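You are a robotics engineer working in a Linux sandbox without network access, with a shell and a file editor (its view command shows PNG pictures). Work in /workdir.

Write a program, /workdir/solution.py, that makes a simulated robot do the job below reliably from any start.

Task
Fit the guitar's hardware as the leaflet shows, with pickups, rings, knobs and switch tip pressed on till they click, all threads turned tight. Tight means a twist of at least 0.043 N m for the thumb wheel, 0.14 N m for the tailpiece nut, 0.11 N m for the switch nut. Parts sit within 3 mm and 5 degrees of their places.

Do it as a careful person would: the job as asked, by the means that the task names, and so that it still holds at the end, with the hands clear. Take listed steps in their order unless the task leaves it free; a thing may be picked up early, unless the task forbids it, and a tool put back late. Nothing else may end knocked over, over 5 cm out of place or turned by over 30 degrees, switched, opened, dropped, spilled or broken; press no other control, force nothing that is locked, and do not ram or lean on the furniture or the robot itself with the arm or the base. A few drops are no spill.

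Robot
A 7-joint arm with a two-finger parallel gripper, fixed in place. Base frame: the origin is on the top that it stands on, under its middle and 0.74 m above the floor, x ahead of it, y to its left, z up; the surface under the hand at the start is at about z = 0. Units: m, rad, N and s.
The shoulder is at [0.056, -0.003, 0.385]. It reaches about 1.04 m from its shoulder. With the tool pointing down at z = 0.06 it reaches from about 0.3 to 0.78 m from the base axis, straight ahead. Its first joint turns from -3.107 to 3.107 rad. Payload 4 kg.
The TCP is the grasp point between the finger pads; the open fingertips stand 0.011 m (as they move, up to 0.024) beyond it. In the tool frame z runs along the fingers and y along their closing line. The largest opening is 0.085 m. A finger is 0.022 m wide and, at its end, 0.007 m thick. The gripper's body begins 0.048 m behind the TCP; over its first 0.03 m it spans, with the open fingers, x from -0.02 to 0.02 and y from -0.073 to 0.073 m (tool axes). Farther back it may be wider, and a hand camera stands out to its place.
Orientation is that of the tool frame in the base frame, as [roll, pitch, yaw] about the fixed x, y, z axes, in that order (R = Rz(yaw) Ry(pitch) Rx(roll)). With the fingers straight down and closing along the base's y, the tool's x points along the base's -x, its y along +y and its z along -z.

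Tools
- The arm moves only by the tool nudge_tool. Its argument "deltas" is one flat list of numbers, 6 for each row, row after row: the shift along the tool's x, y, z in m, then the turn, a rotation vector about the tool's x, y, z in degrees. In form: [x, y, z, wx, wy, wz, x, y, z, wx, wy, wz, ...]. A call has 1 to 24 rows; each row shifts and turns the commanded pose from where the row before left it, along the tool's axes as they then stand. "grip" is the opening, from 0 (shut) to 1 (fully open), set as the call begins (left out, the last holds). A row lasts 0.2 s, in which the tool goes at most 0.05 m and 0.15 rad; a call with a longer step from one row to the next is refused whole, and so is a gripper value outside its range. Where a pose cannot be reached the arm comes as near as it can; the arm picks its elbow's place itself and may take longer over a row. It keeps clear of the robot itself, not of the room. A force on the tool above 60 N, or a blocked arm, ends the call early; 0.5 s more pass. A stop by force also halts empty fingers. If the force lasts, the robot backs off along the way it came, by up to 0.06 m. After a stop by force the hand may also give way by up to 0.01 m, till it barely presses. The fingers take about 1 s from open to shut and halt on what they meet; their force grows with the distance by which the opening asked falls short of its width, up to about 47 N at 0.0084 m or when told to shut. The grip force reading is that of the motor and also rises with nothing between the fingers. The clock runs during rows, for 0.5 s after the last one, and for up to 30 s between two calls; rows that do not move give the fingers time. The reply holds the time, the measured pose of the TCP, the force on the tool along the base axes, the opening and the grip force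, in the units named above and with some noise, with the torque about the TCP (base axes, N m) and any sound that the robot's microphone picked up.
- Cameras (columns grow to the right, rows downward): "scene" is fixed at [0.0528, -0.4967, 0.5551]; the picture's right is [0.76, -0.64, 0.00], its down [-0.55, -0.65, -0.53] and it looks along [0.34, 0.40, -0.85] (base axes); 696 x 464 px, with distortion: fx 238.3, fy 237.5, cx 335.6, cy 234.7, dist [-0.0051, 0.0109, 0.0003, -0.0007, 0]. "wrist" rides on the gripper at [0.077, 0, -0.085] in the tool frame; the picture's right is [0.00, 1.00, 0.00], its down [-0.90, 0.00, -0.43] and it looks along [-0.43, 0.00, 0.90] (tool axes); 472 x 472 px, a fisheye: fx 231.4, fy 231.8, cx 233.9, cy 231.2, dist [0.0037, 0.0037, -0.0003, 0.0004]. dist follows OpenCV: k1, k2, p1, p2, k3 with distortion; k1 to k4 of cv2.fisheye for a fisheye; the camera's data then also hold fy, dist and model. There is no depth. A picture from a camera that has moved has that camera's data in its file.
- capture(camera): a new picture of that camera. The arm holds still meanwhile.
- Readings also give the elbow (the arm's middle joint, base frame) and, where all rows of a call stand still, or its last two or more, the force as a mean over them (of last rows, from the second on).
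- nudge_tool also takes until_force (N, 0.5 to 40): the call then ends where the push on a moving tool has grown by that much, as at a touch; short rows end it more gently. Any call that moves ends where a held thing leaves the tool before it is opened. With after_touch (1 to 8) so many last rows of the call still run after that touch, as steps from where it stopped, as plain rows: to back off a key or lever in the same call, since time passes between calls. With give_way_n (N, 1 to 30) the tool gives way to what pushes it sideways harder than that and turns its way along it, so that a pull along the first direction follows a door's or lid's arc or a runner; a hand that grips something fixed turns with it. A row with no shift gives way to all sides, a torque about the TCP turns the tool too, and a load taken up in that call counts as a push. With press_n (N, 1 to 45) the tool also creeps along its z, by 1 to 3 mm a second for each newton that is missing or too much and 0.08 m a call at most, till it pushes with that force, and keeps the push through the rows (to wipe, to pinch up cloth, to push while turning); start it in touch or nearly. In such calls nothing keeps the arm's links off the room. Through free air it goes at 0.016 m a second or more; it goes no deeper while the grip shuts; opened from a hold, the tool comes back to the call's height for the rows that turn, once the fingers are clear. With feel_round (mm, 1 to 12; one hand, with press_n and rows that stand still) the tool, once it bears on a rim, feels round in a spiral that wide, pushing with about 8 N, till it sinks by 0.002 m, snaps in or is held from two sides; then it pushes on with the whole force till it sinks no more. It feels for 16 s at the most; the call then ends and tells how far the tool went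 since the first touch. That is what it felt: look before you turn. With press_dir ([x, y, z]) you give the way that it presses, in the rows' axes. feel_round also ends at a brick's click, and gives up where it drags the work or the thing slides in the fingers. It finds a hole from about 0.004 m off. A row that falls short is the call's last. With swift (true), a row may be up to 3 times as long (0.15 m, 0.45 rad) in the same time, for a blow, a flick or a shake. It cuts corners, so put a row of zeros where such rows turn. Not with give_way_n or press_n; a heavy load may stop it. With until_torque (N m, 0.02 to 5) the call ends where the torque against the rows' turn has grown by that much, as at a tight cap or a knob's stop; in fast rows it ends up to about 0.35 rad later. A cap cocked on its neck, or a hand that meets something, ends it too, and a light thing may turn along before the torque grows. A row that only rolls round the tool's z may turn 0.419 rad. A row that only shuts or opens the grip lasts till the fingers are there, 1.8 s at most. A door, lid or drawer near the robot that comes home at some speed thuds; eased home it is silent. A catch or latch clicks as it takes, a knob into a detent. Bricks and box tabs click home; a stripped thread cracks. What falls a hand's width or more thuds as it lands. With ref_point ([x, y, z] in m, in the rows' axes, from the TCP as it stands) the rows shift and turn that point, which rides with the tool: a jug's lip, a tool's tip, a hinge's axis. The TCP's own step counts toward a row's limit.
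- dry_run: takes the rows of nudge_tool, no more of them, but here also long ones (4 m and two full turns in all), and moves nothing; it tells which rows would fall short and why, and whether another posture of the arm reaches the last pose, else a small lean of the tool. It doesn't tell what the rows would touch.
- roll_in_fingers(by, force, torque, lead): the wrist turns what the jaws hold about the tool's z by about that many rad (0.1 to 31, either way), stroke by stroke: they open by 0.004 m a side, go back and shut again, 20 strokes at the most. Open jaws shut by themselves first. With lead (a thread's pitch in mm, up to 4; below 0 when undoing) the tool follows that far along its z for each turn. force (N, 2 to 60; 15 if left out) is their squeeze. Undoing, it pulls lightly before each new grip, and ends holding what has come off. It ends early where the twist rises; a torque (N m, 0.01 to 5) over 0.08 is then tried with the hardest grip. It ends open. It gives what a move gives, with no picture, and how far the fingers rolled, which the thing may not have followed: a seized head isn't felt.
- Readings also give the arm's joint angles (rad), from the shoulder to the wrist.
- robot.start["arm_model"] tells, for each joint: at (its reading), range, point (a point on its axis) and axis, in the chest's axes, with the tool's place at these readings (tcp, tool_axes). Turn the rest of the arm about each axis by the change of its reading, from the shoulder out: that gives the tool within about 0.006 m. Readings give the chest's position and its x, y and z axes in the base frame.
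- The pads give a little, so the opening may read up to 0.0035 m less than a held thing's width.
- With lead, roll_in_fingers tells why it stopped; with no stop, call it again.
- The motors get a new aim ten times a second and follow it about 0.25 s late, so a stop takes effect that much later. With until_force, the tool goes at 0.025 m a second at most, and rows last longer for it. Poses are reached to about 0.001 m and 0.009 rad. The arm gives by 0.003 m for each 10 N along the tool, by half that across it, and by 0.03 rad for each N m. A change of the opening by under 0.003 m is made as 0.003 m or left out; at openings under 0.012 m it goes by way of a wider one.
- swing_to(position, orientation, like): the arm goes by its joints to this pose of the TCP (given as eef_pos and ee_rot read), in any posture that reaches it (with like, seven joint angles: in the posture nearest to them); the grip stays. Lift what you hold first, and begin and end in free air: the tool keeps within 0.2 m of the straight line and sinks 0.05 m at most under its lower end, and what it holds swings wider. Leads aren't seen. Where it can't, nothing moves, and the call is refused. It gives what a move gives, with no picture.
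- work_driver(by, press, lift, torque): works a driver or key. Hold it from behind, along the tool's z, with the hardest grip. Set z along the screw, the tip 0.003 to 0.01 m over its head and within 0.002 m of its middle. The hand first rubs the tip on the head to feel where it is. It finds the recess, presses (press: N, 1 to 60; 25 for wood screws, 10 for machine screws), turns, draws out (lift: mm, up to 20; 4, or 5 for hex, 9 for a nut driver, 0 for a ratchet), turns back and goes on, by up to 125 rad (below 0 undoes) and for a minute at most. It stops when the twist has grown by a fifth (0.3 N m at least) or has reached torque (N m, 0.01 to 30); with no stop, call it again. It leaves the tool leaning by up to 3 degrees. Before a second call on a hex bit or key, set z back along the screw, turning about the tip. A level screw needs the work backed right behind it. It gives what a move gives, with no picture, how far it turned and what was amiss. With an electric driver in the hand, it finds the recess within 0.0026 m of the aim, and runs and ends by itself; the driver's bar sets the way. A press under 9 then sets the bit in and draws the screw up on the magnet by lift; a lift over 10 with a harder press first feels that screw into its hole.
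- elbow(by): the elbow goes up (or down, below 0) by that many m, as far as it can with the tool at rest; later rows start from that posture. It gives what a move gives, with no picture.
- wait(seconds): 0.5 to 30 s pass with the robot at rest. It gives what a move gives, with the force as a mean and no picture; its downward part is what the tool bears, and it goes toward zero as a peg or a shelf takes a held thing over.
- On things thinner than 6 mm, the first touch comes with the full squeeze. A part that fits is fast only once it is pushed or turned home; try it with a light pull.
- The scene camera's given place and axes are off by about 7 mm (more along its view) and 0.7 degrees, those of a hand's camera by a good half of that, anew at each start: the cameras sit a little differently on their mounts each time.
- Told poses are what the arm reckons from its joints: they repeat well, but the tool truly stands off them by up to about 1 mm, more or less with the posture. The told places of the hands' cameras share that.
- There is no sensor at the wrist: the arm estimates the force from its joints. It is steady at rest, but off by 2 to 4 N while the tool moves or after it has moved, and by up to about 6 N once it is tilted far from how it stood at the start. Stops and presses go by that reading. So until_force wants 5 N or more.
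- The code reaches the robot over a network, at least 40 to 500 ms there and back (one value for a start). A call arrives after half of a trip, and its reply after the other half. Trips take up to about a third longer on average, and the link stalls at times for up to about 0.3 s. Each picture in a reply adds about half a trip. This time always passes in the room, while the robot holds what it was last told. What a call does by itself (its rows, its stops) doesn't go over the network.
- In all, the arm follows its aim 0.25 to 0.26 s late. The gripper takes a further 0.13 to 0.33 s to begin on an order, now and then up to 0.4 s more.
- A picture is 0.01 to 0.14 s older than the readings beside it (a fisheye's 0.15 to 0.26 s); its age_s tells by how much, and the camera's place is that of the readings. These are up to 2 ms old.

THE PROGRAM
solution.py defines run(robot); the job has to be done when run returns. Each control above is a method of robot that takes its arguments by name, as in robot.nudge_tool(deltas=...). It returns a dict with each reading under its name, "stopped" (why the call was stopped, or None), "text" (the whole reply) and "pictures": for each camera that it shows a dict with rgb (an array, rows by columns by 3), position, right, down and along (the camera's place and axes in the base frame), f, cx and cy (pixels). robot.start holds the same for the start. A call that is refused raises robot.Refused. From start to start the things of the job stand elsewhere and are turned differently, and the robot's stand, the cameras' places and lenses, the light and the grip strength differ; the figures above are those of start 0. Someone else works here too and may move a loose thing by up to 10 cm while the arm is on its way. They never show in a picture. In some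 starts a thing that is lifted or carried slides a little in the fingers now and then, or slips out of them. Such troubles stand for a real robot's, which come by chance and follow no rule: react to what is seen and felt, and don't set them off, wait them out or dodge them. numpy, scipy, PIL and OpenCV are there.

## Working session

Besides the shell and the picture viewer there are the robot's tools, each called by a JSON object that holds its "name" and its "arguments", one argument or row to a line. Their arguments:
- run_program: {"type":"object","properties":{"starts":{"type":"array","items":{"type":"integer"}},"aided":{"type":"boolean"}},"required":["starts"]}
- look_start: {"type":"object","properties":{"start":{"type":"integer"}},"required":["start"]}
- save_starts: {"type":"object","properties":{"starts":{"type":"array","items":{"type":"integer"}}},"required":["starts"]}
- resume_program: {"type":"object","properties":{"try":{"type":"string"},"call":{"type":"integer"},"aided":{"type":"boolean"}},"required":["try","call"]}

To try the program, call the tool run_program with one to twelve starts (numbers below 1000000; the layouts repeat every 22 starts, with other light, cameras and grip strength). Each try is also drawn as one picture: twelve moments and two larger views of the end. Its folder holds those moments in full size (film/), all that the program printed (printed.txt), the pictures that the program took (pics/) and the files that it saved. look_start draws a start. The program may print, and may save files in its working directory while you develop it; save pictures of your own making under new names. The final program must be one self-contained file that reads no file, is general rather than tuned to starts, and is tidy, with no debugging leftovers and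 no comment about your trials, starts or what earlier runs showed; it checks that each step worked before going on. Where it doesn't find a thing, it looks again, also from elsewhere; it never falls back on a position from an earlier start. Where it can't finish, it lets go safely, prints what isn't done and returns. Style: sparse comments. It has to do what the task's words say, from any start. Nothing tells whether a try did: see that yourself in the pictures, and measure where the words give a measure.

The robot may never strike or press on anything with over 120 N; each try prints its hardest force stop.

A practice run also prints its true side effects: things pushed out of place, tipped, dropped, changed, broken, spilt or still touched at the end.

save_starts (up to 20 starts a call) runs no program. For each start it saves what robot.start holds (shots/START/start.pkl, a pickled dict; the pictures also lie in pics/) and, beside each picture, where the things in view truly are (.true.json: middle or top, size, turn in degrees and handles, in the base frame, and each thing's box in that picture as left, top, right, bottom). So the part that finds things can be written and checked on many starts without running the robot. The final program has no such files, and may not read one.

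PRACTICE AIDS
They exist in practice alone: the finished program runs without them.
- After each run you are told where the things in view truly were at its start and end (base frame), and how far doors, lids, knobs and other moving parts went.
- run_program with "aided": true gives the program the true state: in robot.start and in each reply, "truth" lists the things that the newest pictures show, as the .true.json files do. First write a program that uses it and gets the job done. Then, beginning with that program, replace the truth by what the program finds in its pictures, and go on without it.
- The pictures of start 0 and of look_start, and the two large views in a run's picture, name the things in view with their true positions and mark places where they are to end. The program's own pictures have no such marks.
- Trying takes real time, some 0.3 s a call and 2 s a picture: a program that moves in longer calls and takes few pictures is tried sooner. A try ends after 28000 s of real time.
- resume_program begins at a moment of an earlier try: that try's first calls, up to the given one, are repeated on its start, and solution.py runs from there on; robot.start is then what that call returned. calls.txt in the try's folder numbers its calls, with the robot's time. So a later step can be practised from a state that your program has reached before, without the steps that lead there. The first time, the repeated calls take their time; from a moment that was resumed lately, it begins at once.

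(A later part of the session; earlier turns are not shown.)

{"name": "run_program", "arguments": {
  "starts": [110,111,112,113,114,115,116,117,118,119]
}}

```text
start 110: the program ran to its end; ended at 4781 s after 2184 calls; force stops 0; side effects: none; picture: runs/049_start110/film.png
truly, at the start (base frame, m): guitar bridge middle [0.505, -0.092, 0.006], turned 168.0 degrees; guitar tailpiece middle [0.483, -0.374, 0.006], turned -3.0 degrees; switch plate middle [0.168, -0.285, 0.018], turned 90.0 degrees; guitar pickup middle [0.111, 0.411, 0.013], turned -80.0 degrees; pickup ring middle [0.403, -0.22, 0.004], turned -2.0 degrees; guitar pickup middle [0.251, 0.387, 0.013], turned 37.0 degrees; pickup ring middle [0.32, -0.237, 0.004], turned -20.0 degrees; thumb wheel middle [0.168, -0.185, 0.019], turned -90.0 degrees; tailpiece nut middle [0.022, -0.25, 0.007], turned 146.0 degrees; thumb wheel middle [0.168, -0.235, 0.019], turned -90.0 degrees; tailpiece nut middle [-0.016, -0.347, 0.007], turned 6.0 degrees; volume knob middle [0.233, -0.185, 0.008], turned -90.0 degrees; volume knob middle [0.071, -0.484, 0.008], turned -124.0 degrees; tone knob middle [0.5, -0.203, 0.008], turned -100.0 degrees; tone knob middle [0.254, -0.345, 0.008], turned -55.0 degrees; switch nut middle [0.164, -0.351, 0.016], turned -92.0 degrees
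truly, at the end (base frame, m): guitar bridge middle [0.296, 0.118, 0.059], turned -91.0 degrees; guitar tailpiece middle [0.296, 0.171, 0.049], turned 88.0 degrees; switch plate middle [0.371, -0.08, 0.045], turned 148.0 degrees; guitar pickup middle [0.294, 0.065, 0.042], turned -92.0 degrees; pickup ring middle [0.292, -0.031, 0.047], turned 88.0 degrees; guitar pickup middle [0.292, -0.031, 0.042], turned -92.0 degrees; pickup ring middle [0.294, 0.065, 0.047], turned 88.0 degrees; tailpiece nut middle [0.338, 0.17, 0.061], turned -94.0 degrees; tailpiece nut middle [0.256, 0.172, 0.061], turned 138.0 degrees; volume knob middle [0.206, 0.053, 0.053], turned 101.0 degrees; volume knob middle [0.187, 0.11, 0.053], turned -38.0 degrees; tone knob middle [0.183, 0.168, 0.053], turned 18.0 degrees; switch nut middle [0.371, -0.081, 0.051], turned -11.0 degrees; switch tip middle [0.371, -0.081, 0.071], turned -32.0 degrees; electric guitar middle [0.286, -0.18, 0.037], turned -91.0 degrees
Trying again: the bridge left the fingers
Trying again: the bridge left the fingers
Trying again: the pickup ring left the fingers
All the hardware is fitted.

start 111: the program ran to its end; ended at 3877 s after 1669 calls; force stops 0; side effects: none; picture: runs/049_start111/film.png
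truly, at the start (base frame, m): guitar bridge middle [0.505, -0.174, 0.006], turned -14.0 degrees; guitar tailpiece middle [0.472, -0.357, 0.006], turned -1.0 degrees; switch plate middle [0.168, -0.235, 0.018], turned 90.0 degrees; guitar pickup middle [0.164, 0.43, 0.013], turned -82.0 degrees; pickup ring middle [0.403, -0.17, 0.004], turned -2.0 degrees; guitar pickup middle [0.4, 0.493, 0.013], turned 107.0 degrees; pickup ring middle [0.398, -0.342, 0.004], turned 6.0 degrees; thumb wheel middle [0.168, -0.135, 0.019], turned -90.0 degrees; tailpiece nut middle [0.106, -0.218, 0.007], turned -175.0 degrees; thumb wheel middle [0.168, -0.186, 0.019], turned -87.0 degrees; tailpiece nut middle [0.03, -0.324, 0.007], turned -10.0 degrees; volume knob middle [0.233, -0.135, 0.008], turned -90.0 degrees; volume knob middle [0.103, -0.448, 0.008], turned -146.0 degrees; tone knob middle [0.327, -0.202, 0.008], turned -92.0 degrees; tone knob middle [0.231, -0.212, 0.008], turned -82.0 degrees; switch nut middle [0.168, -0.284, 0.02], turned -102.0 degrees
truly, at the end (base frame, m): guitar bridge middle [0.301, 0.17, 0.059], turned 89.0 degrees; guitar tailpiece middle [0.302, 0.221, 0.049], turned 89.0 degrees; switch plate middle [0.379, -0.029, 0.045], turned 149.0 degrees; guitar pickup middle [0.301, 0.116, 0.042], turned -91.0 degrees; pickup ring middle [0.3, 0.02, 0.047], turned 90.0 degrees; guitar pickup middle [0.3, 0.02, 0.042], turned 90.0 degrees; pickup ring middle [0.301, 0.116, 0.047], turned 89.0 degrees; tailpiece nut middle [0.343, 0.222, 0.061], turned -71.0 degrees; tailpiece nut middle [0.261, 0.223, 0.061], turned 108.0 degrees; volume knob middle [0.213, 0.103, 0.053], turned -61.0 degrees; volume knob middle [0.194, 0.159, 0.053], turned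 -13.0 degrees; tone knob middle [0.188, 0.218, 0.053], turned -17.0 degrees; tone knob middle [0.211, 0.273, 0.053], turned -22.0 degrees; switch nut middle [0.379, -0.029, 0.051], turned -38.0 degrees; switch tip middle [0.379, -0.029, 0.071], turned 0.0 degrees; electric guitar middle [0.296, -0.129, 0.037], turned -91.0 degrees
All the hardware is fitted.

start 112: the program ran to its end; ended at 3557 s after 1795 calls; force stops 0; side effects: none; picture: runs/049_start112/film.png
truly, at the start (base frame, m): guitar bridge middle [0.496, -0.175, 0.006], turned -21.0 degrees; guitar tailpiece middle [0.487, -0.432, 0.006], turned 172.0 degrees; switch plate middle [0.168, -0.335, 0.018], turned 90.0 degrees; guitar pickup middle [0.075, 0.407, 0.013], turned -34.0 degrees; pickup ring middle [0.403, -0.27, 0.004], turned -2.0 degrees; guitar pickup middle [0.458, 0.356, 0.013], turned -156.0 degrees; pickup ring middle [0.318, -0.29, 0.004], turned 9.0 degrees; thumb wheel middle [0.168, -0.235, 0.019], turned -90.0 degrees; tailpiece nut middle [0.047, -0.465, 0.007], turned 57.0 degrees; thumb wheel middle [0.157, -0.27, 0.011], turned -84.0 degrees; tailpiece nut middle [-0.043, -0.418, 0.007], turned -20.0 degrees; volume knob middle [0.233, -0.235, 0.008], turned -90.0 degrees; volume knob middle [0.245, -0.333, 0.008], turned -123.0 degrees; tone knob middle [0.016, -0.291, 0.008], turned -21.0 degrees; tone knob middle [0.253, -0.398, 0.008], turned -84.0 degrees; switch nut middle [0.168, -0.385, 0.02], turned -90.0 degrees
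truly, at the end (base frame, m): guitar bridge middle [0.303, 0.072, 0.059], turned -90.0 degrees; guitar tailpiece middle [0.305, 0.124, 0.049], turned -90.0 degrees; switch plate middle [0.382, -0.127, 0.045], turned 149.0 degrees; guitar pickup middle [0.303, 0.019, 0.042], turned -91.0 degrees; pickup ring middle [0.303, 0.019, 0.047], turned 89.0 degrees; guitar pickup middle [0.301, -0.077, 0.042], turned 89.0 degrees; pickup ring middle [0.301, -0.077, 0.047], turned 89.0 degrees; tailpiece nut middle [0.345, 0.124, 0.061], turned 156.0 degrees; tailpiece nut middle [0.263, 0.125, 0.061], turned 99.0 degrees; volume knob middle [0.215, 0.006, 0.053], turned 59.0 degrees; volume knob middle [0.195, 0.062, 0.053], turned 72.0 degrees; tone knob middle [0.19, 0.12, 0.053], turned 127.0 degrees; tone knob middle [0.213, 0.176, 0.053], turned 140.0 degrees; switch nut middle [0.381, -0.127, 0.051], turned -54.0 degrees; switch tip middle [0.381, -0.127, 0.071], turned 63.0 degrees; electric guitar middle [0.298, -0.227, 0.037], turned -91.0 degrees
Trying again: the fingers missed the tailpiece
All the hardware is fitted.

start 113: the program ran to its end; ended at 3769 s after 1922 calls; force stops 0; side effects: none; picture: runs/049_start113/film.png
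truly, at the start (base frame, m): guitar bridge middle [0.492, -0.248, 0.006], turned -19.0 degrees; guitar tailpiece middle [0.496, -0.455, 0.006], turned 158.0 degrees; switch plate middle [0.168, -0.335, 0.018], turned 90.0 degrees; pickup ring middle [0.403, -0.27, 0.004], turned -2.0 degrees; guitar pickup middle [0.24, 0.359, 0.013], turned 57.0 degrees; pickup ring middle [0.32, -0.397, 0.004], turned -20.0 degrees; thumb wheel middle [0.172, -0.246, 0.016], turned -84.0 degrees; tailpiece nut middle [0.052, -0.398, 0.007], turned -161.0 degrees; thumb wheel middle [0.168, -0.285, 0.019], turned -90.0 degrees; tailpiece nut middle [0.088, -0.281, 0.007], turned 94.0 degrees; volume knob middle [0.023, -0.486, 0.008], turned 149.0 degrees; volume knob middle [0.231, -0.229, 0.008], turned -105.0 degrees; tone knob middle [0.512, -0.34, 0.008], turned -81.0 degrees; tone knob middle [0.162, -0.429, 0.008], turned -63.0 degrees; switch nut middle [0.168, -0.385, 0.02], turned -90.0 degrees; switch tip middle [0.472, -0.371, 0.006], turned -52.0 degrees
truly, at the end (base frame, m): guitar bridge middle [0.302, 0.071, 0.059], turned 90.0 degrees; guitar tailpiece middle [0.303, 0.124, 0.049], turned -90.0 degrees; switch plate middle [0.381, -0.127, 0.045], turned 149.0 degrees; guitar pickup middle [0.302, 0.018, 0.042], turned -90.0 degrees; pickup ring middle [0.302, -0.078, 0.047], turned 89.0 degrees; guitar pickup middle [0.302, -0.078, 0.042], turned -90.0 degrees; pickup ring middle [0.302, 0.018, 0.047], turned 90.0 degrees; thumb wheel middle [0.34, 0.072, 0.05], turned 0.0 degrees; tailpiece nut middle [0.262, 0.124, 0.061], turned -58.0 degrees; tailpiece nut middle [0.344, 0.124, 0.061], turned -158.0 degrees; volume knob middle [0.195, 0.061, 0.053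], turned -91.0 degrees; volume knob middle [0.214, 0.005, 0.053], turned -105.0 degrees; tone knob middle [0.189, 0.119, 0.053], turned 56.0 degrees; tone knob middle [0.211, 0.175, 0.053], turned 72.0 degrees; switch nut middle [0.381, -0.126, 0.051], turned -41.0 degrees; switch tip middle [0.381, -0.126, 0.071], turned -107.0 degrees
Trying again: the black pickup left the fingers
All the hardware is fitted.

start 114: the program ran to its end; ended at 3485 s after 1666 calls; force stops 0; side effects: none; picture: runs/049_start114/film.png
truly, at the start (base frame, m): guitar bridge middle [0.494, -0.168, 0.006], turned 2.0 degrees; guitar tailpiece middle [0.499, -0.386, 0.006], turned 14.0 degrees; switch plate middle [0.168, -0.285, 0.018], turned 90.0 degrees; guitar pickup middle [0.289, 0.41, 0.013], turned 94.0 degrees; pickup ring middle [0.403, -0.22, 0.004], turned -2.0 degrees; guitar pickup middle [0.063, 0.319, 0.013], turned -46.0 degrees; pickup ring middle [0.422, -0.357, 0.004], turned 12.0 degrees; thumb wheel middle [0.168, -0.185, 0.019], turned -90.0 degrees; tailpiece nut middle [0.043, -0.363, 0.007], turned -81.0 degrees; thumb wheel middle [0.156, -0.233, 0.015], turned -90.0 degrees; tailpiece nut middle [0.231, -0.348, 0.007], turned -124.0 degrees; volume knob middle [0.233, -0.185, 0.008], turned -90.0 degrees; volume knob middle [0.064, -0.406, 0.008], turned -157.0 degrees; tone knob middle [0.243, -0.292, 0.008], turned -82.0 degrees; tone knob middle [0.499, -0.283, 0.008], turned 163.0 degrees; switch nut middle [0.168, -0.335, 0.02], turned -90.0 degrees
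truly, at the end (base frame, m): guitar bridge middle [0.303, 0.121, 0.059], turned 90.0 degrees; guitar tailpiece middle [0.302, 0.173, 0.049], turned 90.0 degrees; switch plate middle [0.382, -0.077, 0.045], turned 150.0 degrees; guitar pickup middle [0.303, 0.067, 0.042], turned 90.0 degrees; pickup ring middle [0.303, -0.029, 0.047], turned 91.0 degrees; guitar pickup middle [0.303, -0.029, 0.042], turned -90.0 degrees; pickup ring middle [0.303, 0.067, 0.047], turned 90.0 degrees; tailpiece nut middle [0.262, 0.173, 0.061], turned 41.0 degrees; tailpiece nut middle [0.344, 0.173, 0.061], turned -93.0 degrees; volume knob middle [0.215, 0.053, 0.053], turned -75.0 degrees; volume knob middle [0.195, 0.109, 0.053], turned -22.0 degrees; tone knob middle [0.189, 0.167, 0.053], turned 114.0 degrees; switch nut middle [0.383, -0.077, 0.051], turned -36.0 degrees; switch tip middle [0.383, -0.077, 0.071], turned 59.0 degrees; electric guitar middle [0.301, -0.178, 0.037], turned -90.0 degrees
All the hardware is fitted.

start 115: the program ran to its end; ended at 3404 s after 1713 calls; force stops 0; side effects: none; picture: runs/049_start115/film.png
truly, at the start (base frame, m): guitar bridge middle [0.502, -0.355, 0.006], turned 21.0 degrees; guitar tailpiece middle [0.49, -0.676, 0.006], turned 14.0 degrees; switch plate middle [0.168, -0.535, 0.018], turned 90.0 degrees; guitar pickup middle [0.357, 0.129, 0.013], turned 98.0 degrees; pickup ring middle [0.403, -0.47, 0.004], turned -2.0 degrees; guitar pickup middle [0.154, 0.129, 0.013], turned 47.0 degrees; pickup ring middle [0.499, -0.484, 0.004], turned -3.0 degrees; thumb wheel middle [0.168, -0.435, 0.019], turned -90.0 degrees; tailpiece nut middle [0.048, -0.652, 0.007], turned -83.0 degrees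; thumb wheel middle [0.168, -0.485, 0.019], turned -90.0 degrees; tailpiece nut middle [0.008, -0.602, 0.007], turned -156.0 degrees; volume knob middle [0.233, -0.435, 0.008], turned -90.0 degrees; volume knob middle [0.088, -0.733, 0.008], turned -64.0 degrees; tone knob middle [0.247, -0.505, 0.008], turned -52.0 degrees; tone knob middle [0.003, -0.514, 0.008], turned -178.0 degrees; switch nut middle [0.168, -0.585, 0.02], turned -90.0 degrees
truly, at the end (base frame, m): guitar bridge middle [0.304, -0.129, 0.059], turned 89.0 degrees; guitar tailpiece middle [0.304, -0.076, 0.049], turned -90.0 degrees; switch plate middle [0.385, -0.326, 0.045], turned 120.0 degrees; guitar pickup middle [0.304, -0.182, 0.042], turned 90.0 degrees; pickup ring middle [0.304, -0.278, 0.047], turned 90.0 degrees; guitar pickup middle [0.304, -0.278, 0.042], turned 90.0 degrees; pickup ring middle [0.304, -0.182, 0.047], turned 90.0 degrees; tailpiece nut middle [0.263, -0.077, 0.061], turned 48.0 degrees; tailpiece nut middle [0.345, -0.076, 0.061], turned -119.0 degrees; volume knob middle [0.216, -0.197, 0.053], turned -136.0 degrees; volume knob middle [0.196, -0.141, 0.053], turned -153.0 degrees; tone knob middle [0.19, -0.083, 0.053], turned 83.0 degrees; tone knob middle [0.212, -0.027, 0.053], turned -103.0 degrees; switch nut middle [0.384, -0.326, 0.051], turned -61.0 degrees; switch tip middle [0.384, -0.326, 0.071], turned -74.0 degrees; electric guitar middle [0.302, -0.428, 0.037], turned -90.0 degrees
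Trying again: the fingers missed the silver pickup
Trying again: the fingers missed the silver pickup
All the hardware is fitted.

start 116: the program ran to its end; ended at 4604 s after 2126 calls; force stops 0; side effects: none; picture: runs/049_start116/film.png
truly, at the start (base frame, m): guitar bridge middle [0.468, -0.18, 0.006], turned 1.0 degrees; guitar tailpiece middle [0.492, -0.425, 0.006], turned 6.0 degrees; switch plate middle [0.168, -0.235, 0.018], turned 90.0 degrees; guitar pickup middle [0.171, 0.446, 0.013], turned 46.0 degrees; pickup ring middle [0.403, -0.17, 0.004], turned -2.0 degrees; guitar pickup middle [0.282, 0.525, 0.013], turned 113.0 degrees; pickup ring middle [0.291, -0.231, 0.004], turned -8.0 degrees; thumb wheel middle [0.154, -0.144, 0.011], turned -90.0 degrees; tailpiece nut middle [0.121, -0.248, 0.007], turned 62.0 degrees; thumb wheel middle [0.168, -0.185, 0.019], turned -90.0 degrees; tailpiece nut middle [-0.048, -0.213, 0.007], turned 43.0 degrees; volume knob middle [0.509, -0.154, 0.008], turned -175.0 degrees; volume knob middle [0.228, -0.248, 0.008], turned -118.0 degrees; tone knob middle [0.498, -0.016, 0.008], turned 28.0 degrees; switch nut middle [0.168, -0.285, 0.02], turned -90.0 degrees; switch tip middle [0.003, -0.284, 0.006], turned -17.0 degrees
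truly, at the end (base frame, m): guitar bridge middle [0.298, 0.17, 0.059], turned 90.0 degrees; guitar tailpiece middle [0.298, 0.224, 0.049], turned -89.0 degrees; switch plate middle [0.378, -0.027, 0.045], turned 149.0 degrees; guitar pickup middle [0.298, 0.117, 0.042], turned -90.0 degrees; pickup ring middle [0.298, 0.117, 0.047], turned 90.0 degrees; guitar pickup middle [0.299, 0.021, 0.042], turned 90.0 degrees; pickup ring middle [0.299, 0.021, 0.047], turned 90.0 degrees; tailpiece nut middle [0.339, 0.223, 0.061], turned 110.0 degrees; tailpiece nut middle [0.257, 0.223, 0.061], turned -165.0 degrees; volume knob middle [0.19, 0.159, 0.053], turned -73.0 degrees; tone knob middle [0.206, 0.273, 0.053], turned 2.0 degrees; tone knob middle [0.184, 0.217, 0.053], turned 58.0 degrees; switch nut middle [0.379, -0.027, 0.051], turned -54.0 degrees; switch tip middle [0.379, -0.027, 0.071], turned 55.0 degrees; electric guitar middle [0.297, -0.128, 0.037], turned -90.0 degrees
Trying again: the tailpiece left the fingers
Trying again: the pickup ring left the fingers
Trying again: the pickup ring is not home
Trying again: the pickup ring is not on its place
All the hardware is fitted.

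start 117: the program ran to its end; ended at 4169 s after 1842 calls; force stops 0; side effects: none; picture: runs/049_start117/film.png
truly, at the start (base frame, m): guitar bridge middle [0.505, -0.237, 0.006], turned 1.0 degrees; guitar tailpiece middle [0.493, -0.507, 0.006], turned 164.0 degrees; switch plate middle [0.168, -0.335, 0.018], turned 90.0 degrees; guitar pickup middle [0.19, 0.33, 0.013], turned -79.0 degrees; pickup ring middle [0.403, -0.27, 0.004], turned -2.0 degrees; guitar pickup middle [0.283, 0.33, 0.013], turned 72.0 degrees; pickup ring middle [0.272, -0.309, 0.004], turned -16.0 degrees; thumb wheel middle [0.168, -0.235, 0.019], turned -90.0 degrees; tailpiece nut middle [0.1, -0.588, 0.007], turned 68.0 degrees; thumb wheel middle [0.165, -0.27, 0.015], turned -93.0 degrees; tailpiece nut middle [0.005, -0.45, 0.007], turned 103.0 degrees; volume knob middle [0.092, -0.3, 0.008], turned -80.0 degrees; volume knob middle [0.492, -0.336, 0.008], turned -81.0 degrees; tone knob middle [0.009, -0.235, 0.008], turned -69.0 degrees; tone knob middle [0.345, -0.355, 0.008], turned -103.0 degrees; switch nut middle [0.168, -0.385, 0.02], turned -90.0 degrees
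truly, at the end (base frame, m): guitar bridge middle [0.306, 0.071, 0.059], turned 88.0 degrees; guitar tailpiece middle [0.308, 0.123, 0.049], turned -92.0 degrees; switch plate middle [0.379, -0.128, 0.045], turned 148.0 degrees; guitar pickup middle [0.304, 0.017, 0.042], turned -91.0 degrees; pickup ring middle [0.301, -0.078, 0.047], turned 88.0 degrees; guitar pickup middle [0.301, -0.078, 0.042], turned 88.0 degrees; pickup ring middle [0.304, 0.017, 0.047], turned 89.0 degrees; tailpiece nut middle [0.266, 0.125, 0.061], turned 85.0 degrees; tailpiece nut middle [0.348, 0.122, 0.061], turned -146.0 degrees; volume knob middle [0.216, 0.006, 0.053], turned 9.0 degrees; volume knob middle [0.197, 0.062, 0.053], turned -139.0 degrees; tone knob middle [0.193, 0.121, 0.053], turned 79.0 degrees; tone knob middle [0.216, 0.176, 0.053], turned -61.0 degrees; switch nut middle [0.38, -0.129, 0.051], turned -43.0 degrees; switch tip middle [0.38, -0.129, 0.071], turned -11.0 degrees; electric guitar middle [0.295, -0.228, 0.037], turned -92.0 degrees
Trying again: the fingers missed the tailpiece nut
Trying again: the hand fell short (None)
Trying again: the gold knob left the fingers
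All the hardware is fitted.

start 118: the program ran to its end; ended at 3556 s after 1683 calls; force stops 0; side effects: none; picture: runs/049_start118/film.png
truly, at the start (base frame, m): guitar bridge middle [0.468, -0.38, 0.006], turned 1.0 degrees; guitar tailpiece middle [0.509, -0.322, 0.006], turned 175.0 degrees; switch plate middle [0.168, -0.435, 0.018], turned 90.0 degrees; guitar pickup middle [0.178, 0.333, 0.013], turned 27.0 degrees; pickup ring middle [0.403, -0.37, 0.004], turned -2.0 degrees; guitar pickup middle [0.363, 0.309, 0.013], turned 11.0 degrees; pickup ring middle [-0.001, -0.525, 0.004], turned -81.0 degrees; thumb wheel middle [0.168, -0.335, 0.019], turned -90.0 degrees; tailpiece nut middle [0.095, -0.448, 0.007], turned -25.0 degrees; thumb wheel middle [0.181, -0.37, 0.011], turned -90.0 degrees; tailpiece nut middle [0.002, -0.467, 0.007], turned -25.0 degrees; volume knob middle [0.233, -0.335, 0.008], turned -90.0 degrees; volume knob middle [0.295, -0.453, 0.008], turned -77.0 degrees; tone knob middle [0.226, -0.427, 0.008], turned -92.0 degrees; tone knob middle [0.298, -0.565, 0.008], turned -84.0 degrees; switch nut middle [0.168, -0.485, 0.02], turned -90.0 degrees
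truly, at the end (base frame, m): guitar bridge middle [0.302, -0.031, 0.059], turned 89.0 degrees; guitar tailpiece middle [0.303, 0.022, 0.049], turned -91.0 degrees; switch plate middle [0.379, -0.23, 0.045], turned 133.0 degrees; guitar pickup middle [0.302, -0.084, 0.042], turned -91.0 degrees; pickup ring middle [0.3, -0.18, 0.047], turned 89.0 degrees; guitar pickup middle [0.3, -0.18, 0.042], turned -91.0 degrees; pickup ring middle [0.302, -0.084, 0.047], turned 89.0 degrees; tailpiece nut middle [0.344, 0.021, 0.061], turned 50.0 degrees; tailpiece nut middle [0.262, 0.023, 0.061], turned 54.0 degrees; volume knob middle [0.213, -0.096, 0.053], turned -122.0 degrees; volume knob middle [0.194, -0.04, 0.053], turned 43.0 degrees; tone knob middle [0.189, 0.018, 0.053], turned 71.0 degrees; tone knob middle [0.212, 0.074, 0.053], turned -24.0 degrees; switch nut middle [0.379, -0.229, 0.051], turned -57.0 degrees; switch tip middle [0.379, -0.229, 0.071], turned -47.0 degrees; electric guitar middle [0.295, -0.329, 0.037], turned -91.0 degrees
All the hardware is fitted.

start 119: the program ran to its end; ended at 4360 s after 2199 calls; force stops 1, the hardest at 170 N; side effects: none; picture: runs/049_start119/film.png
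truly, at the start (base frame, m): guitar bridge middle [0.513, -0.086, 0.006], turned -1.0 degrees; guitar tailpiece middle [0.49, -0.424, 0.006], turned -18.0 degrees; switch plate middle [0.168, -0.335, 0.018], turned 90.0 degrees; guitar pickup middle [0.163, 0.302, 0.013], turned -59.0 degrees; pickup ring middle [0.403, -0.27, 0.004], turned -2.0 degrees; guitar pickup middle [0.267, 0.341, 0.013], turned 45.0 degrees; pickup ring middle [0.326, -0.436, 0.004], turned -29.0 degrees; thumb wheel middle [0.168, -0.235, 0.019], turned -90.0 degrees; tailpiece nut middle [0.101, -0.532, 0.007], turned -11.0 degrees; thumb wheel middle [0.168, -0.285, 0.019], turned -90.0 degrees; tailpiece nut middle [0.044, -0.473, 0.007], turned 91.0 degrees; volume knob middle [0.233, -0.235, 0.008], turned -90.0 degrees; volume knob middle [0.24, -0.33, 0.008], turned -54.0 degrees; tone knob middle [0.101, -0.307, 0.008], turned 66.0 degrees; switch nut middle [0.168, -0.385, 0.02], turned -90.0 degrees; switch tip middle [0.506, -0.203, 0.006], turned -62.0 degrees
truly, at the end (base frame, m): guitar bridge middle [0.306, 0.088, 0.059], turned 90.0 degrees; guitar tailpiece middle [0.307, 0.14, 0.049], turned 88.0 degrees; switch plate middle [0.385, -0.11, 0.045], turned 149.0 degrees; guitar pickup middle [0.305, 0.034, 0.042], turned -90.0 degrees; pickup ring middle [0.305, -0.062, 0.047], turned 90.0 degrees; guitar pickup middle [0.305, -0.062, 0.042], turned -90.0 degrees; pickup ring middle [0.305, 0.034, 0.047], turned 90.0 degrees; tailpiece nut middle [0.265, 0.141, 0.061], turned 95.0 degrees; tailpiece nut middle [0.347, 0.14, 0.061], turned -165.0 degrees; volume knob middle [0.217, 0.021, 0.053], turned 46.0 degrees; volume knob middle [0.197, 0.077, 0.053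], turned 139.0 degrees; tone knob middle [0.192, 0.135, 0.053], turned -175.0 degrees; tone knob middle [0.214, 0.191, 0.053], turned 4.0 degrees; switch nut middle [0.384, -0.11, 0.051], turned -40.0 degrees; switch tip middle [0.384, -0.11, 0.071], turned -94.0 degrees; electric guitar middle [0.302, -0.211, 0.037], turned -90.0 degrees
Trying again: the tailpiece nut could not be turned
Trying again: the fingers missed the pickup ring
All the hardware is fitted.
```

```bash
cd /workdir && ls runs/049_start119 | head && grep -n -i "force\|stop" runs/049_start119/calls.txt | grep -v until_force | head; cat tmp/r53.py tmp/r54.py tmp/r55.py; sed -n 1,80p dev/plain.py
```

```text
calls.txt
film
film.png
pics
printed.txt
solution.py
import sys,time; sys.path.insert(0,'/workdir/dev')
from plain import *
np.set_printoptions(suppress=True,precision=2,linewidth=200)
r=Run(sys.argv[1]).calibrate(); g=r.room.guitar; p0=g.pose.copy()
print('start',p0[:2],np.degrees(p0[2]))
for n,t,p,b,k in r.story(int(sys.argv[2]),int(sys.argv[3])):
    if abs(p[2]-300)<3 or abs(p[2]-290)<3:
        v=r.view(n); old=g.pose.copy(); s=g.fit([v],reaches=(25,12,5,2))
        if s<.4:
            V=[v]; q=spot_guitar(V)
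            if q is not None: g.pose=q; s=g.fit([v],reaches=(25,12,5,2))
        if s<.4: g.pose=old
        print(n,t,'share %.2f'%s,g.pose[:2]-p0[:2],'yaw %.2f'%np.degrees(g.pose[2]))
import sys,time; sys.path.insert(0,'/workdir/dev')
from plain import *
np.set_printoptions(suppress=True,precision=0,linewidth=200)
r=Run(sys.argv[1]); S=r.story(int(sys.argv[2]),int(sys.argv[3])); out=[]; run=0
for n,t,p,b,k in S:
    if b>7 or k: out.append('\n[%d moves%s]'%(b,' ROLL'*k))
    if min(abs(p[2]-z) for z in (310,170))<2:
        run+=1
        if run>1: continue
        out.append('%d:SURVEY'%n); continue
    run=0
    out.append('%d:%s'%(n,'OV' if abs(p[2]-300)<2 else 'RG' if abs(p[2]-290)<2 else '(%d,%d,%d)'%tuple(p)))
print(' '.join(out))
import sys,time; sys.path.insert(0,'/workdir/dev')
from plain import *
r=Run(sys.argv[1]); ns=list(map(int,sys.argv[2:])); ims=[]
for n in ns:
    im=cv2.imread(r.files[n])[10:330,20:452].copy(); cv2.putText(im,str(n),(3,16),0,.55,(0,255,255),1); ims.append(im)
while len(ims)%3: ims.append(0*ims[0])
cv2.imwrite('/workdir/tmp/a.png',np.vstack([np.hstack(ims[i:i+3]) for i in range(0,len(ims),3)]))
"""views and a calibrated room from a run without logs"""
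import sys,glob,json,pickle; sys.path.insert(0,'/workdir/dev')
from ds import *
import sol
np.set_printoptions(suppress=True,precision=1,linewidth=200)
class Run:
    def __init__(s,run):
        s.d=glob.glob('/workdir/runs/%s'%run)[0]
        s.calls=[(int(a[0]),float(a[1]),a[3]) for a in map(str.split,open(s.d+'/calls.txt')) if a and a[0].isdigit()]
        s.caps=[(n,t) for n,t,k in s.calls if k=='capture']
        fs=sorted((f for f in glob.glob(s.d+'/pics/*_wrist.png') if not f.endswith('/000_wrist.png')),key=lambda f:int(f.split('/')[-1].split('_')[0]))
        assert len(fs)==len(s.caps),(len(fs),len(s.caps))
        s.files=dict(zip([n for n,_ in s.caps],fs)); s.time=dict(s.caps); s.mount=np.zeros(6); s.gains=np.ones(3); s.ns=list(s.files)
    def cam(s,n):
        j=json.load(open(s.files[n][:-3]+'json')); return np.array(j['position'])*1000,np.array(j['along'])
    def view(s,n):
        f=s.files[n]; j=json.load(open(f[:-3]+'json')); j['rgb']=cv2.imread(f)[:,:,::-1]; return View(j,85,s.mount,s.gains)
    def calibrate(s):
        V=[s.view(n) for n in s.ns[:3]]; s.gains=white_balance(V); V=[s.view(n) for n in s.ns[:3]]
        pose=spot_guitar(V); g=Guitar(pose); k=3
        while abs(s.cam(s.ns[k])[0][2]-310)>3: k+=1
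        close=[s.view(n) for n in s.ns[3:k]]; g.fit(close,s.mount,(16,8,4,2)); V=[s.view(n) for n in s.ns[:3]]; g.trace_edge(close+V)
        class R:
            class Refused(Exception): pass
        r=R(); r.start=pickle.load(open('/workdir/shots/%d/start.pkl'%(int(s.d.split('start')[-1])%22),'rb'))
        f=s.f=Fitter(r); room=s.room=f.room; room.guitar=g; room.frame=g.pose
        room.walls=[prism(room.place(0,AREA[1][0]-530),pose[2],(3000,1000),2000)]
        m=k
        while min(abs(s.cam(s.ns[m])[0][2]-z) for z in (310,170))<3: m+=1
        s.survey=s.ns[k:m]; S=[s.view(n) for n in s.survey]; room.stand_ups=find_stand_ups(S,room.frame)
        room.rail=best_first(find_parts(S,room,[RAIL],AREA))[0]
        return s
    def story(s,a=0,b=1e9):
        """groups of captures with the point that they look at"""
        last=0; out=[]
        for n in s.ns:
            if a<=n<=b:
                p,al=s.cam(n); between=[k for m,_,k in s.calls if last<m<n]
                out.append((n,s.time[n],p,len(between),between.count('roll_in_fingers')))
            last=n
        return out
    def crop(s,ns,point,name,half=45,zoom=3):
        ims=[]
        for n in ns:
            v=s.view(n); x,y=v.pixels(np.array(point,float)).round().astype(int).clip(0,471); im=np.pad(v.rgb,((half,half),(half,half),(0,0)))[y:y+2*half,x:x+2*half]
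            im=np.ascontiguousarray(cv2.resize(im,None,fx=zoom,fy=zoom,interpolation=cv2.INTER_CUBIC).clip(0,255).astype(np.uint8)); cv2.putText(im,str(n),(3,16),0,.55,(255,255,0),1); ims.append(im)
        while len(ims)>5 and len(ims)%5: ims.append(0*ims[0])
        cv2.imwrite('/workdir/tmp/'+name,np.vstack([np.hstack(ims[i:i+5]) for i in range(0,len(ims),5)])[:,:,::-1])
```

View /workdir/runs/049_start119/film.png

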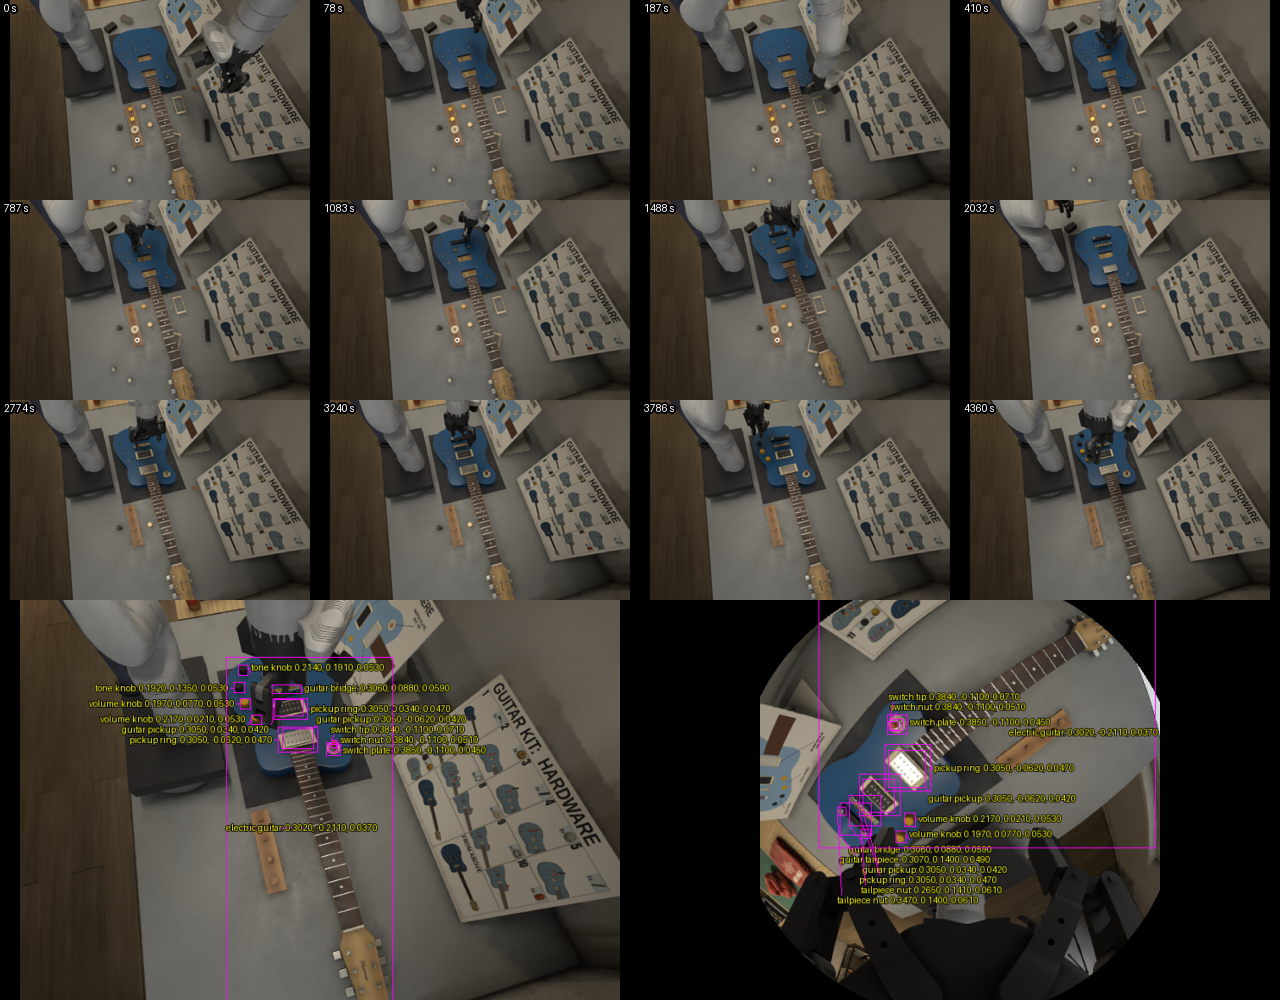

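```bash
cd /workdir && timeout 550 python tmp/r53.py 049_start119 0 1100; python tmp/r54.py 049_start119 500 900; head -5 runs/049_start119/calls.txt
```

```text
start [303.37 -78.95] 0.2225461167142657
13 22.1 share 0.89 [-0.31 -0.12] yaw 0.26
19 30.2 share 0.85 [-0.02  0.02] yaw 0.23
27 39.7 share 0.91 [0.2  0.12] yaw 0.25
37 59.5 share 0.95 [-0.15  0.09] yaw 0.21
125 230.5 share 0.95 [ 0.08 -0.15] yaw 0.24
163 317.3 share 0.93 [0.07 0.28] yaw 0.26
247 549.0 share 0.95 [ 0.07 -0.02] yaw 0.28
250 551.2 share 0.94 [ 0.08 -0.08] yaw 0.29
294 642.2 share 0.93 [0.23 0.09] yaw 0.23
377 868.4 share 0.93 [ 0.13 -0.09] yaw 0.24
380 870.5 share 0.93 [ 0.11 -0.07] yaw 0.24
416 934.0 share 0.94 [ 0.11 -0.01] yaw 0.22
427 954.5 share 0.92 [0.29 0.21] yaw 0.24
431 958.5 share 0.95 [0.35 0.19] yaw 0.24
434 960.6 share 0.94 [0.39 0.18] yaw 0.25
437 962.8 share 0.93 [0.35 0.23] yaw 0.23
478 1029.2 share 0.92 [-0.04  0.31] yaw 0.30
577 1310.7 share 0.92 [0.1  0.47] yaw 0.31
580 1312.8 share 0.93 [0.1  0.47] yaw 0.31
618 1375.8 share 0.93 [0.27 0.67] yaw 0.27
656 1476.7 share 0.89 [12.75 56.06] yaw 3.79
659 1479.5 share 0.91 [12.68 55.89] yaw 3.67
662 1484.9 share 0.86 [12.86 56.02] yaw 3.81
666 1493.1 share 0.91 [13.34 55.98] yaw 3.83
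680 1523.1 share 0.93 [ 8.65 18.66] yaw -1.76
683 1528.5 share 0.93 [ 8.65 18.97] yaw -1.81
687 1536.6 share 0.94 [ 9.73 18.93] yaw -1.63
700 1561.6 share 0.86 [13.02 17.75] yaw 0.56
703 1567.4 share 0.96 [13.08 17.75] yaw 0.53
706 1573.2 share 0.97 [13.92 17.98] yaw 0.60
719 1596.0 share 0.87 [ 9.73 17.36] yaw -0.35
722 1601.9 share 0.94 [ 9.55 17.25] yaw -0.39
725 1607.7 share 0.98 [10.53 17.53] yaw -0.32
810 1811.6 share 0.94 [ 9.81 17.37] yaw -0.35
813 1813.8 share 0.94 [ 9.79 17.38] yaw -0.33
850 1874.7 share 0.92 [ 9.89 17.44] yaw -0.34
861 1891.3 share 0.93 [ 9.9 17.4] yaw -0.35
865 1895.4 share 0.91 [ 9.62 17.18] yaw -0.34
868 1897.5 share 0.92 [ 9.62 17.24] yaw -0.36
871 1899.7 share 0.91 [ 9.64 17.2 ] yaw -0.34
907 1961.7 share 0.74 [ 9.59 16.94] yaw -0.36
928 1991.5 share 0.74 [ 9.58 16.95] yaw -0.34
931 1993.6 share 0.74 [ 9.55 16.87] yaw -0.36
934 1995.8 share 0.74 [ 9.56 16.9 ] yaw -0.35
970 2063.0 share 0.64 [ 9.53 16.77] yaw -0.34
991 2092.5 share 0.66 [ 9.58 16.92] yaw -0.36
994 2094.6 share 0.64 [ 9.6  16.94] yaw -0.34
997 2096.8 share 0.65 [ 9.63 16.95] yaw -0.33
1034 2159.5 share 0.64 [ 9.67 17.05] yaw -0.33
1056 2192.1 share 0.65 [ 9.7  17.19] yaw -0.35
1059 2194.2 share 0.64 [ 9.7  17.17] yaw -0.34
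1062 2196.3 share 0.67 [ 9.68 17.25] yaw -0.34
1094 2261.2 share 0.66 [ 9.44 17.18] yaw 1.20
1097 2264.0 share 0.52 [ 9.43 18.17] yaw 1.20
1100 2269.9 share 0.66 [ 9.89 17.54] yaw 1.27

[98 moves ROLL] 577:OV 580:OV 584:SURVEY 594:(125,-478,172) 
[23 moves] 618:OV 
[37 moves] 656:OV 659:RG 662:RG 666:RG 
[13 moves] 680:RG 683:RG 687:RG 
[12 moves] 700:RG 703:RG 706:RG 
[12 moves] 719:RG 722:RG 725:RG 
[84 moves ROLL] 810:OV 813:OV 817:SURVEY 
[22 moves] 850:OV 
[10 moves] 861:OV 865:OV 868:OV 871:OV 875:(315,310,178) 880:(268,397,178) 886:(218,313,178)
1 3.9 s swing_to
2 8.2 s swing_to
3 9.3 s wait
4 9.4 s capture
5 12.1 s swing_to
```

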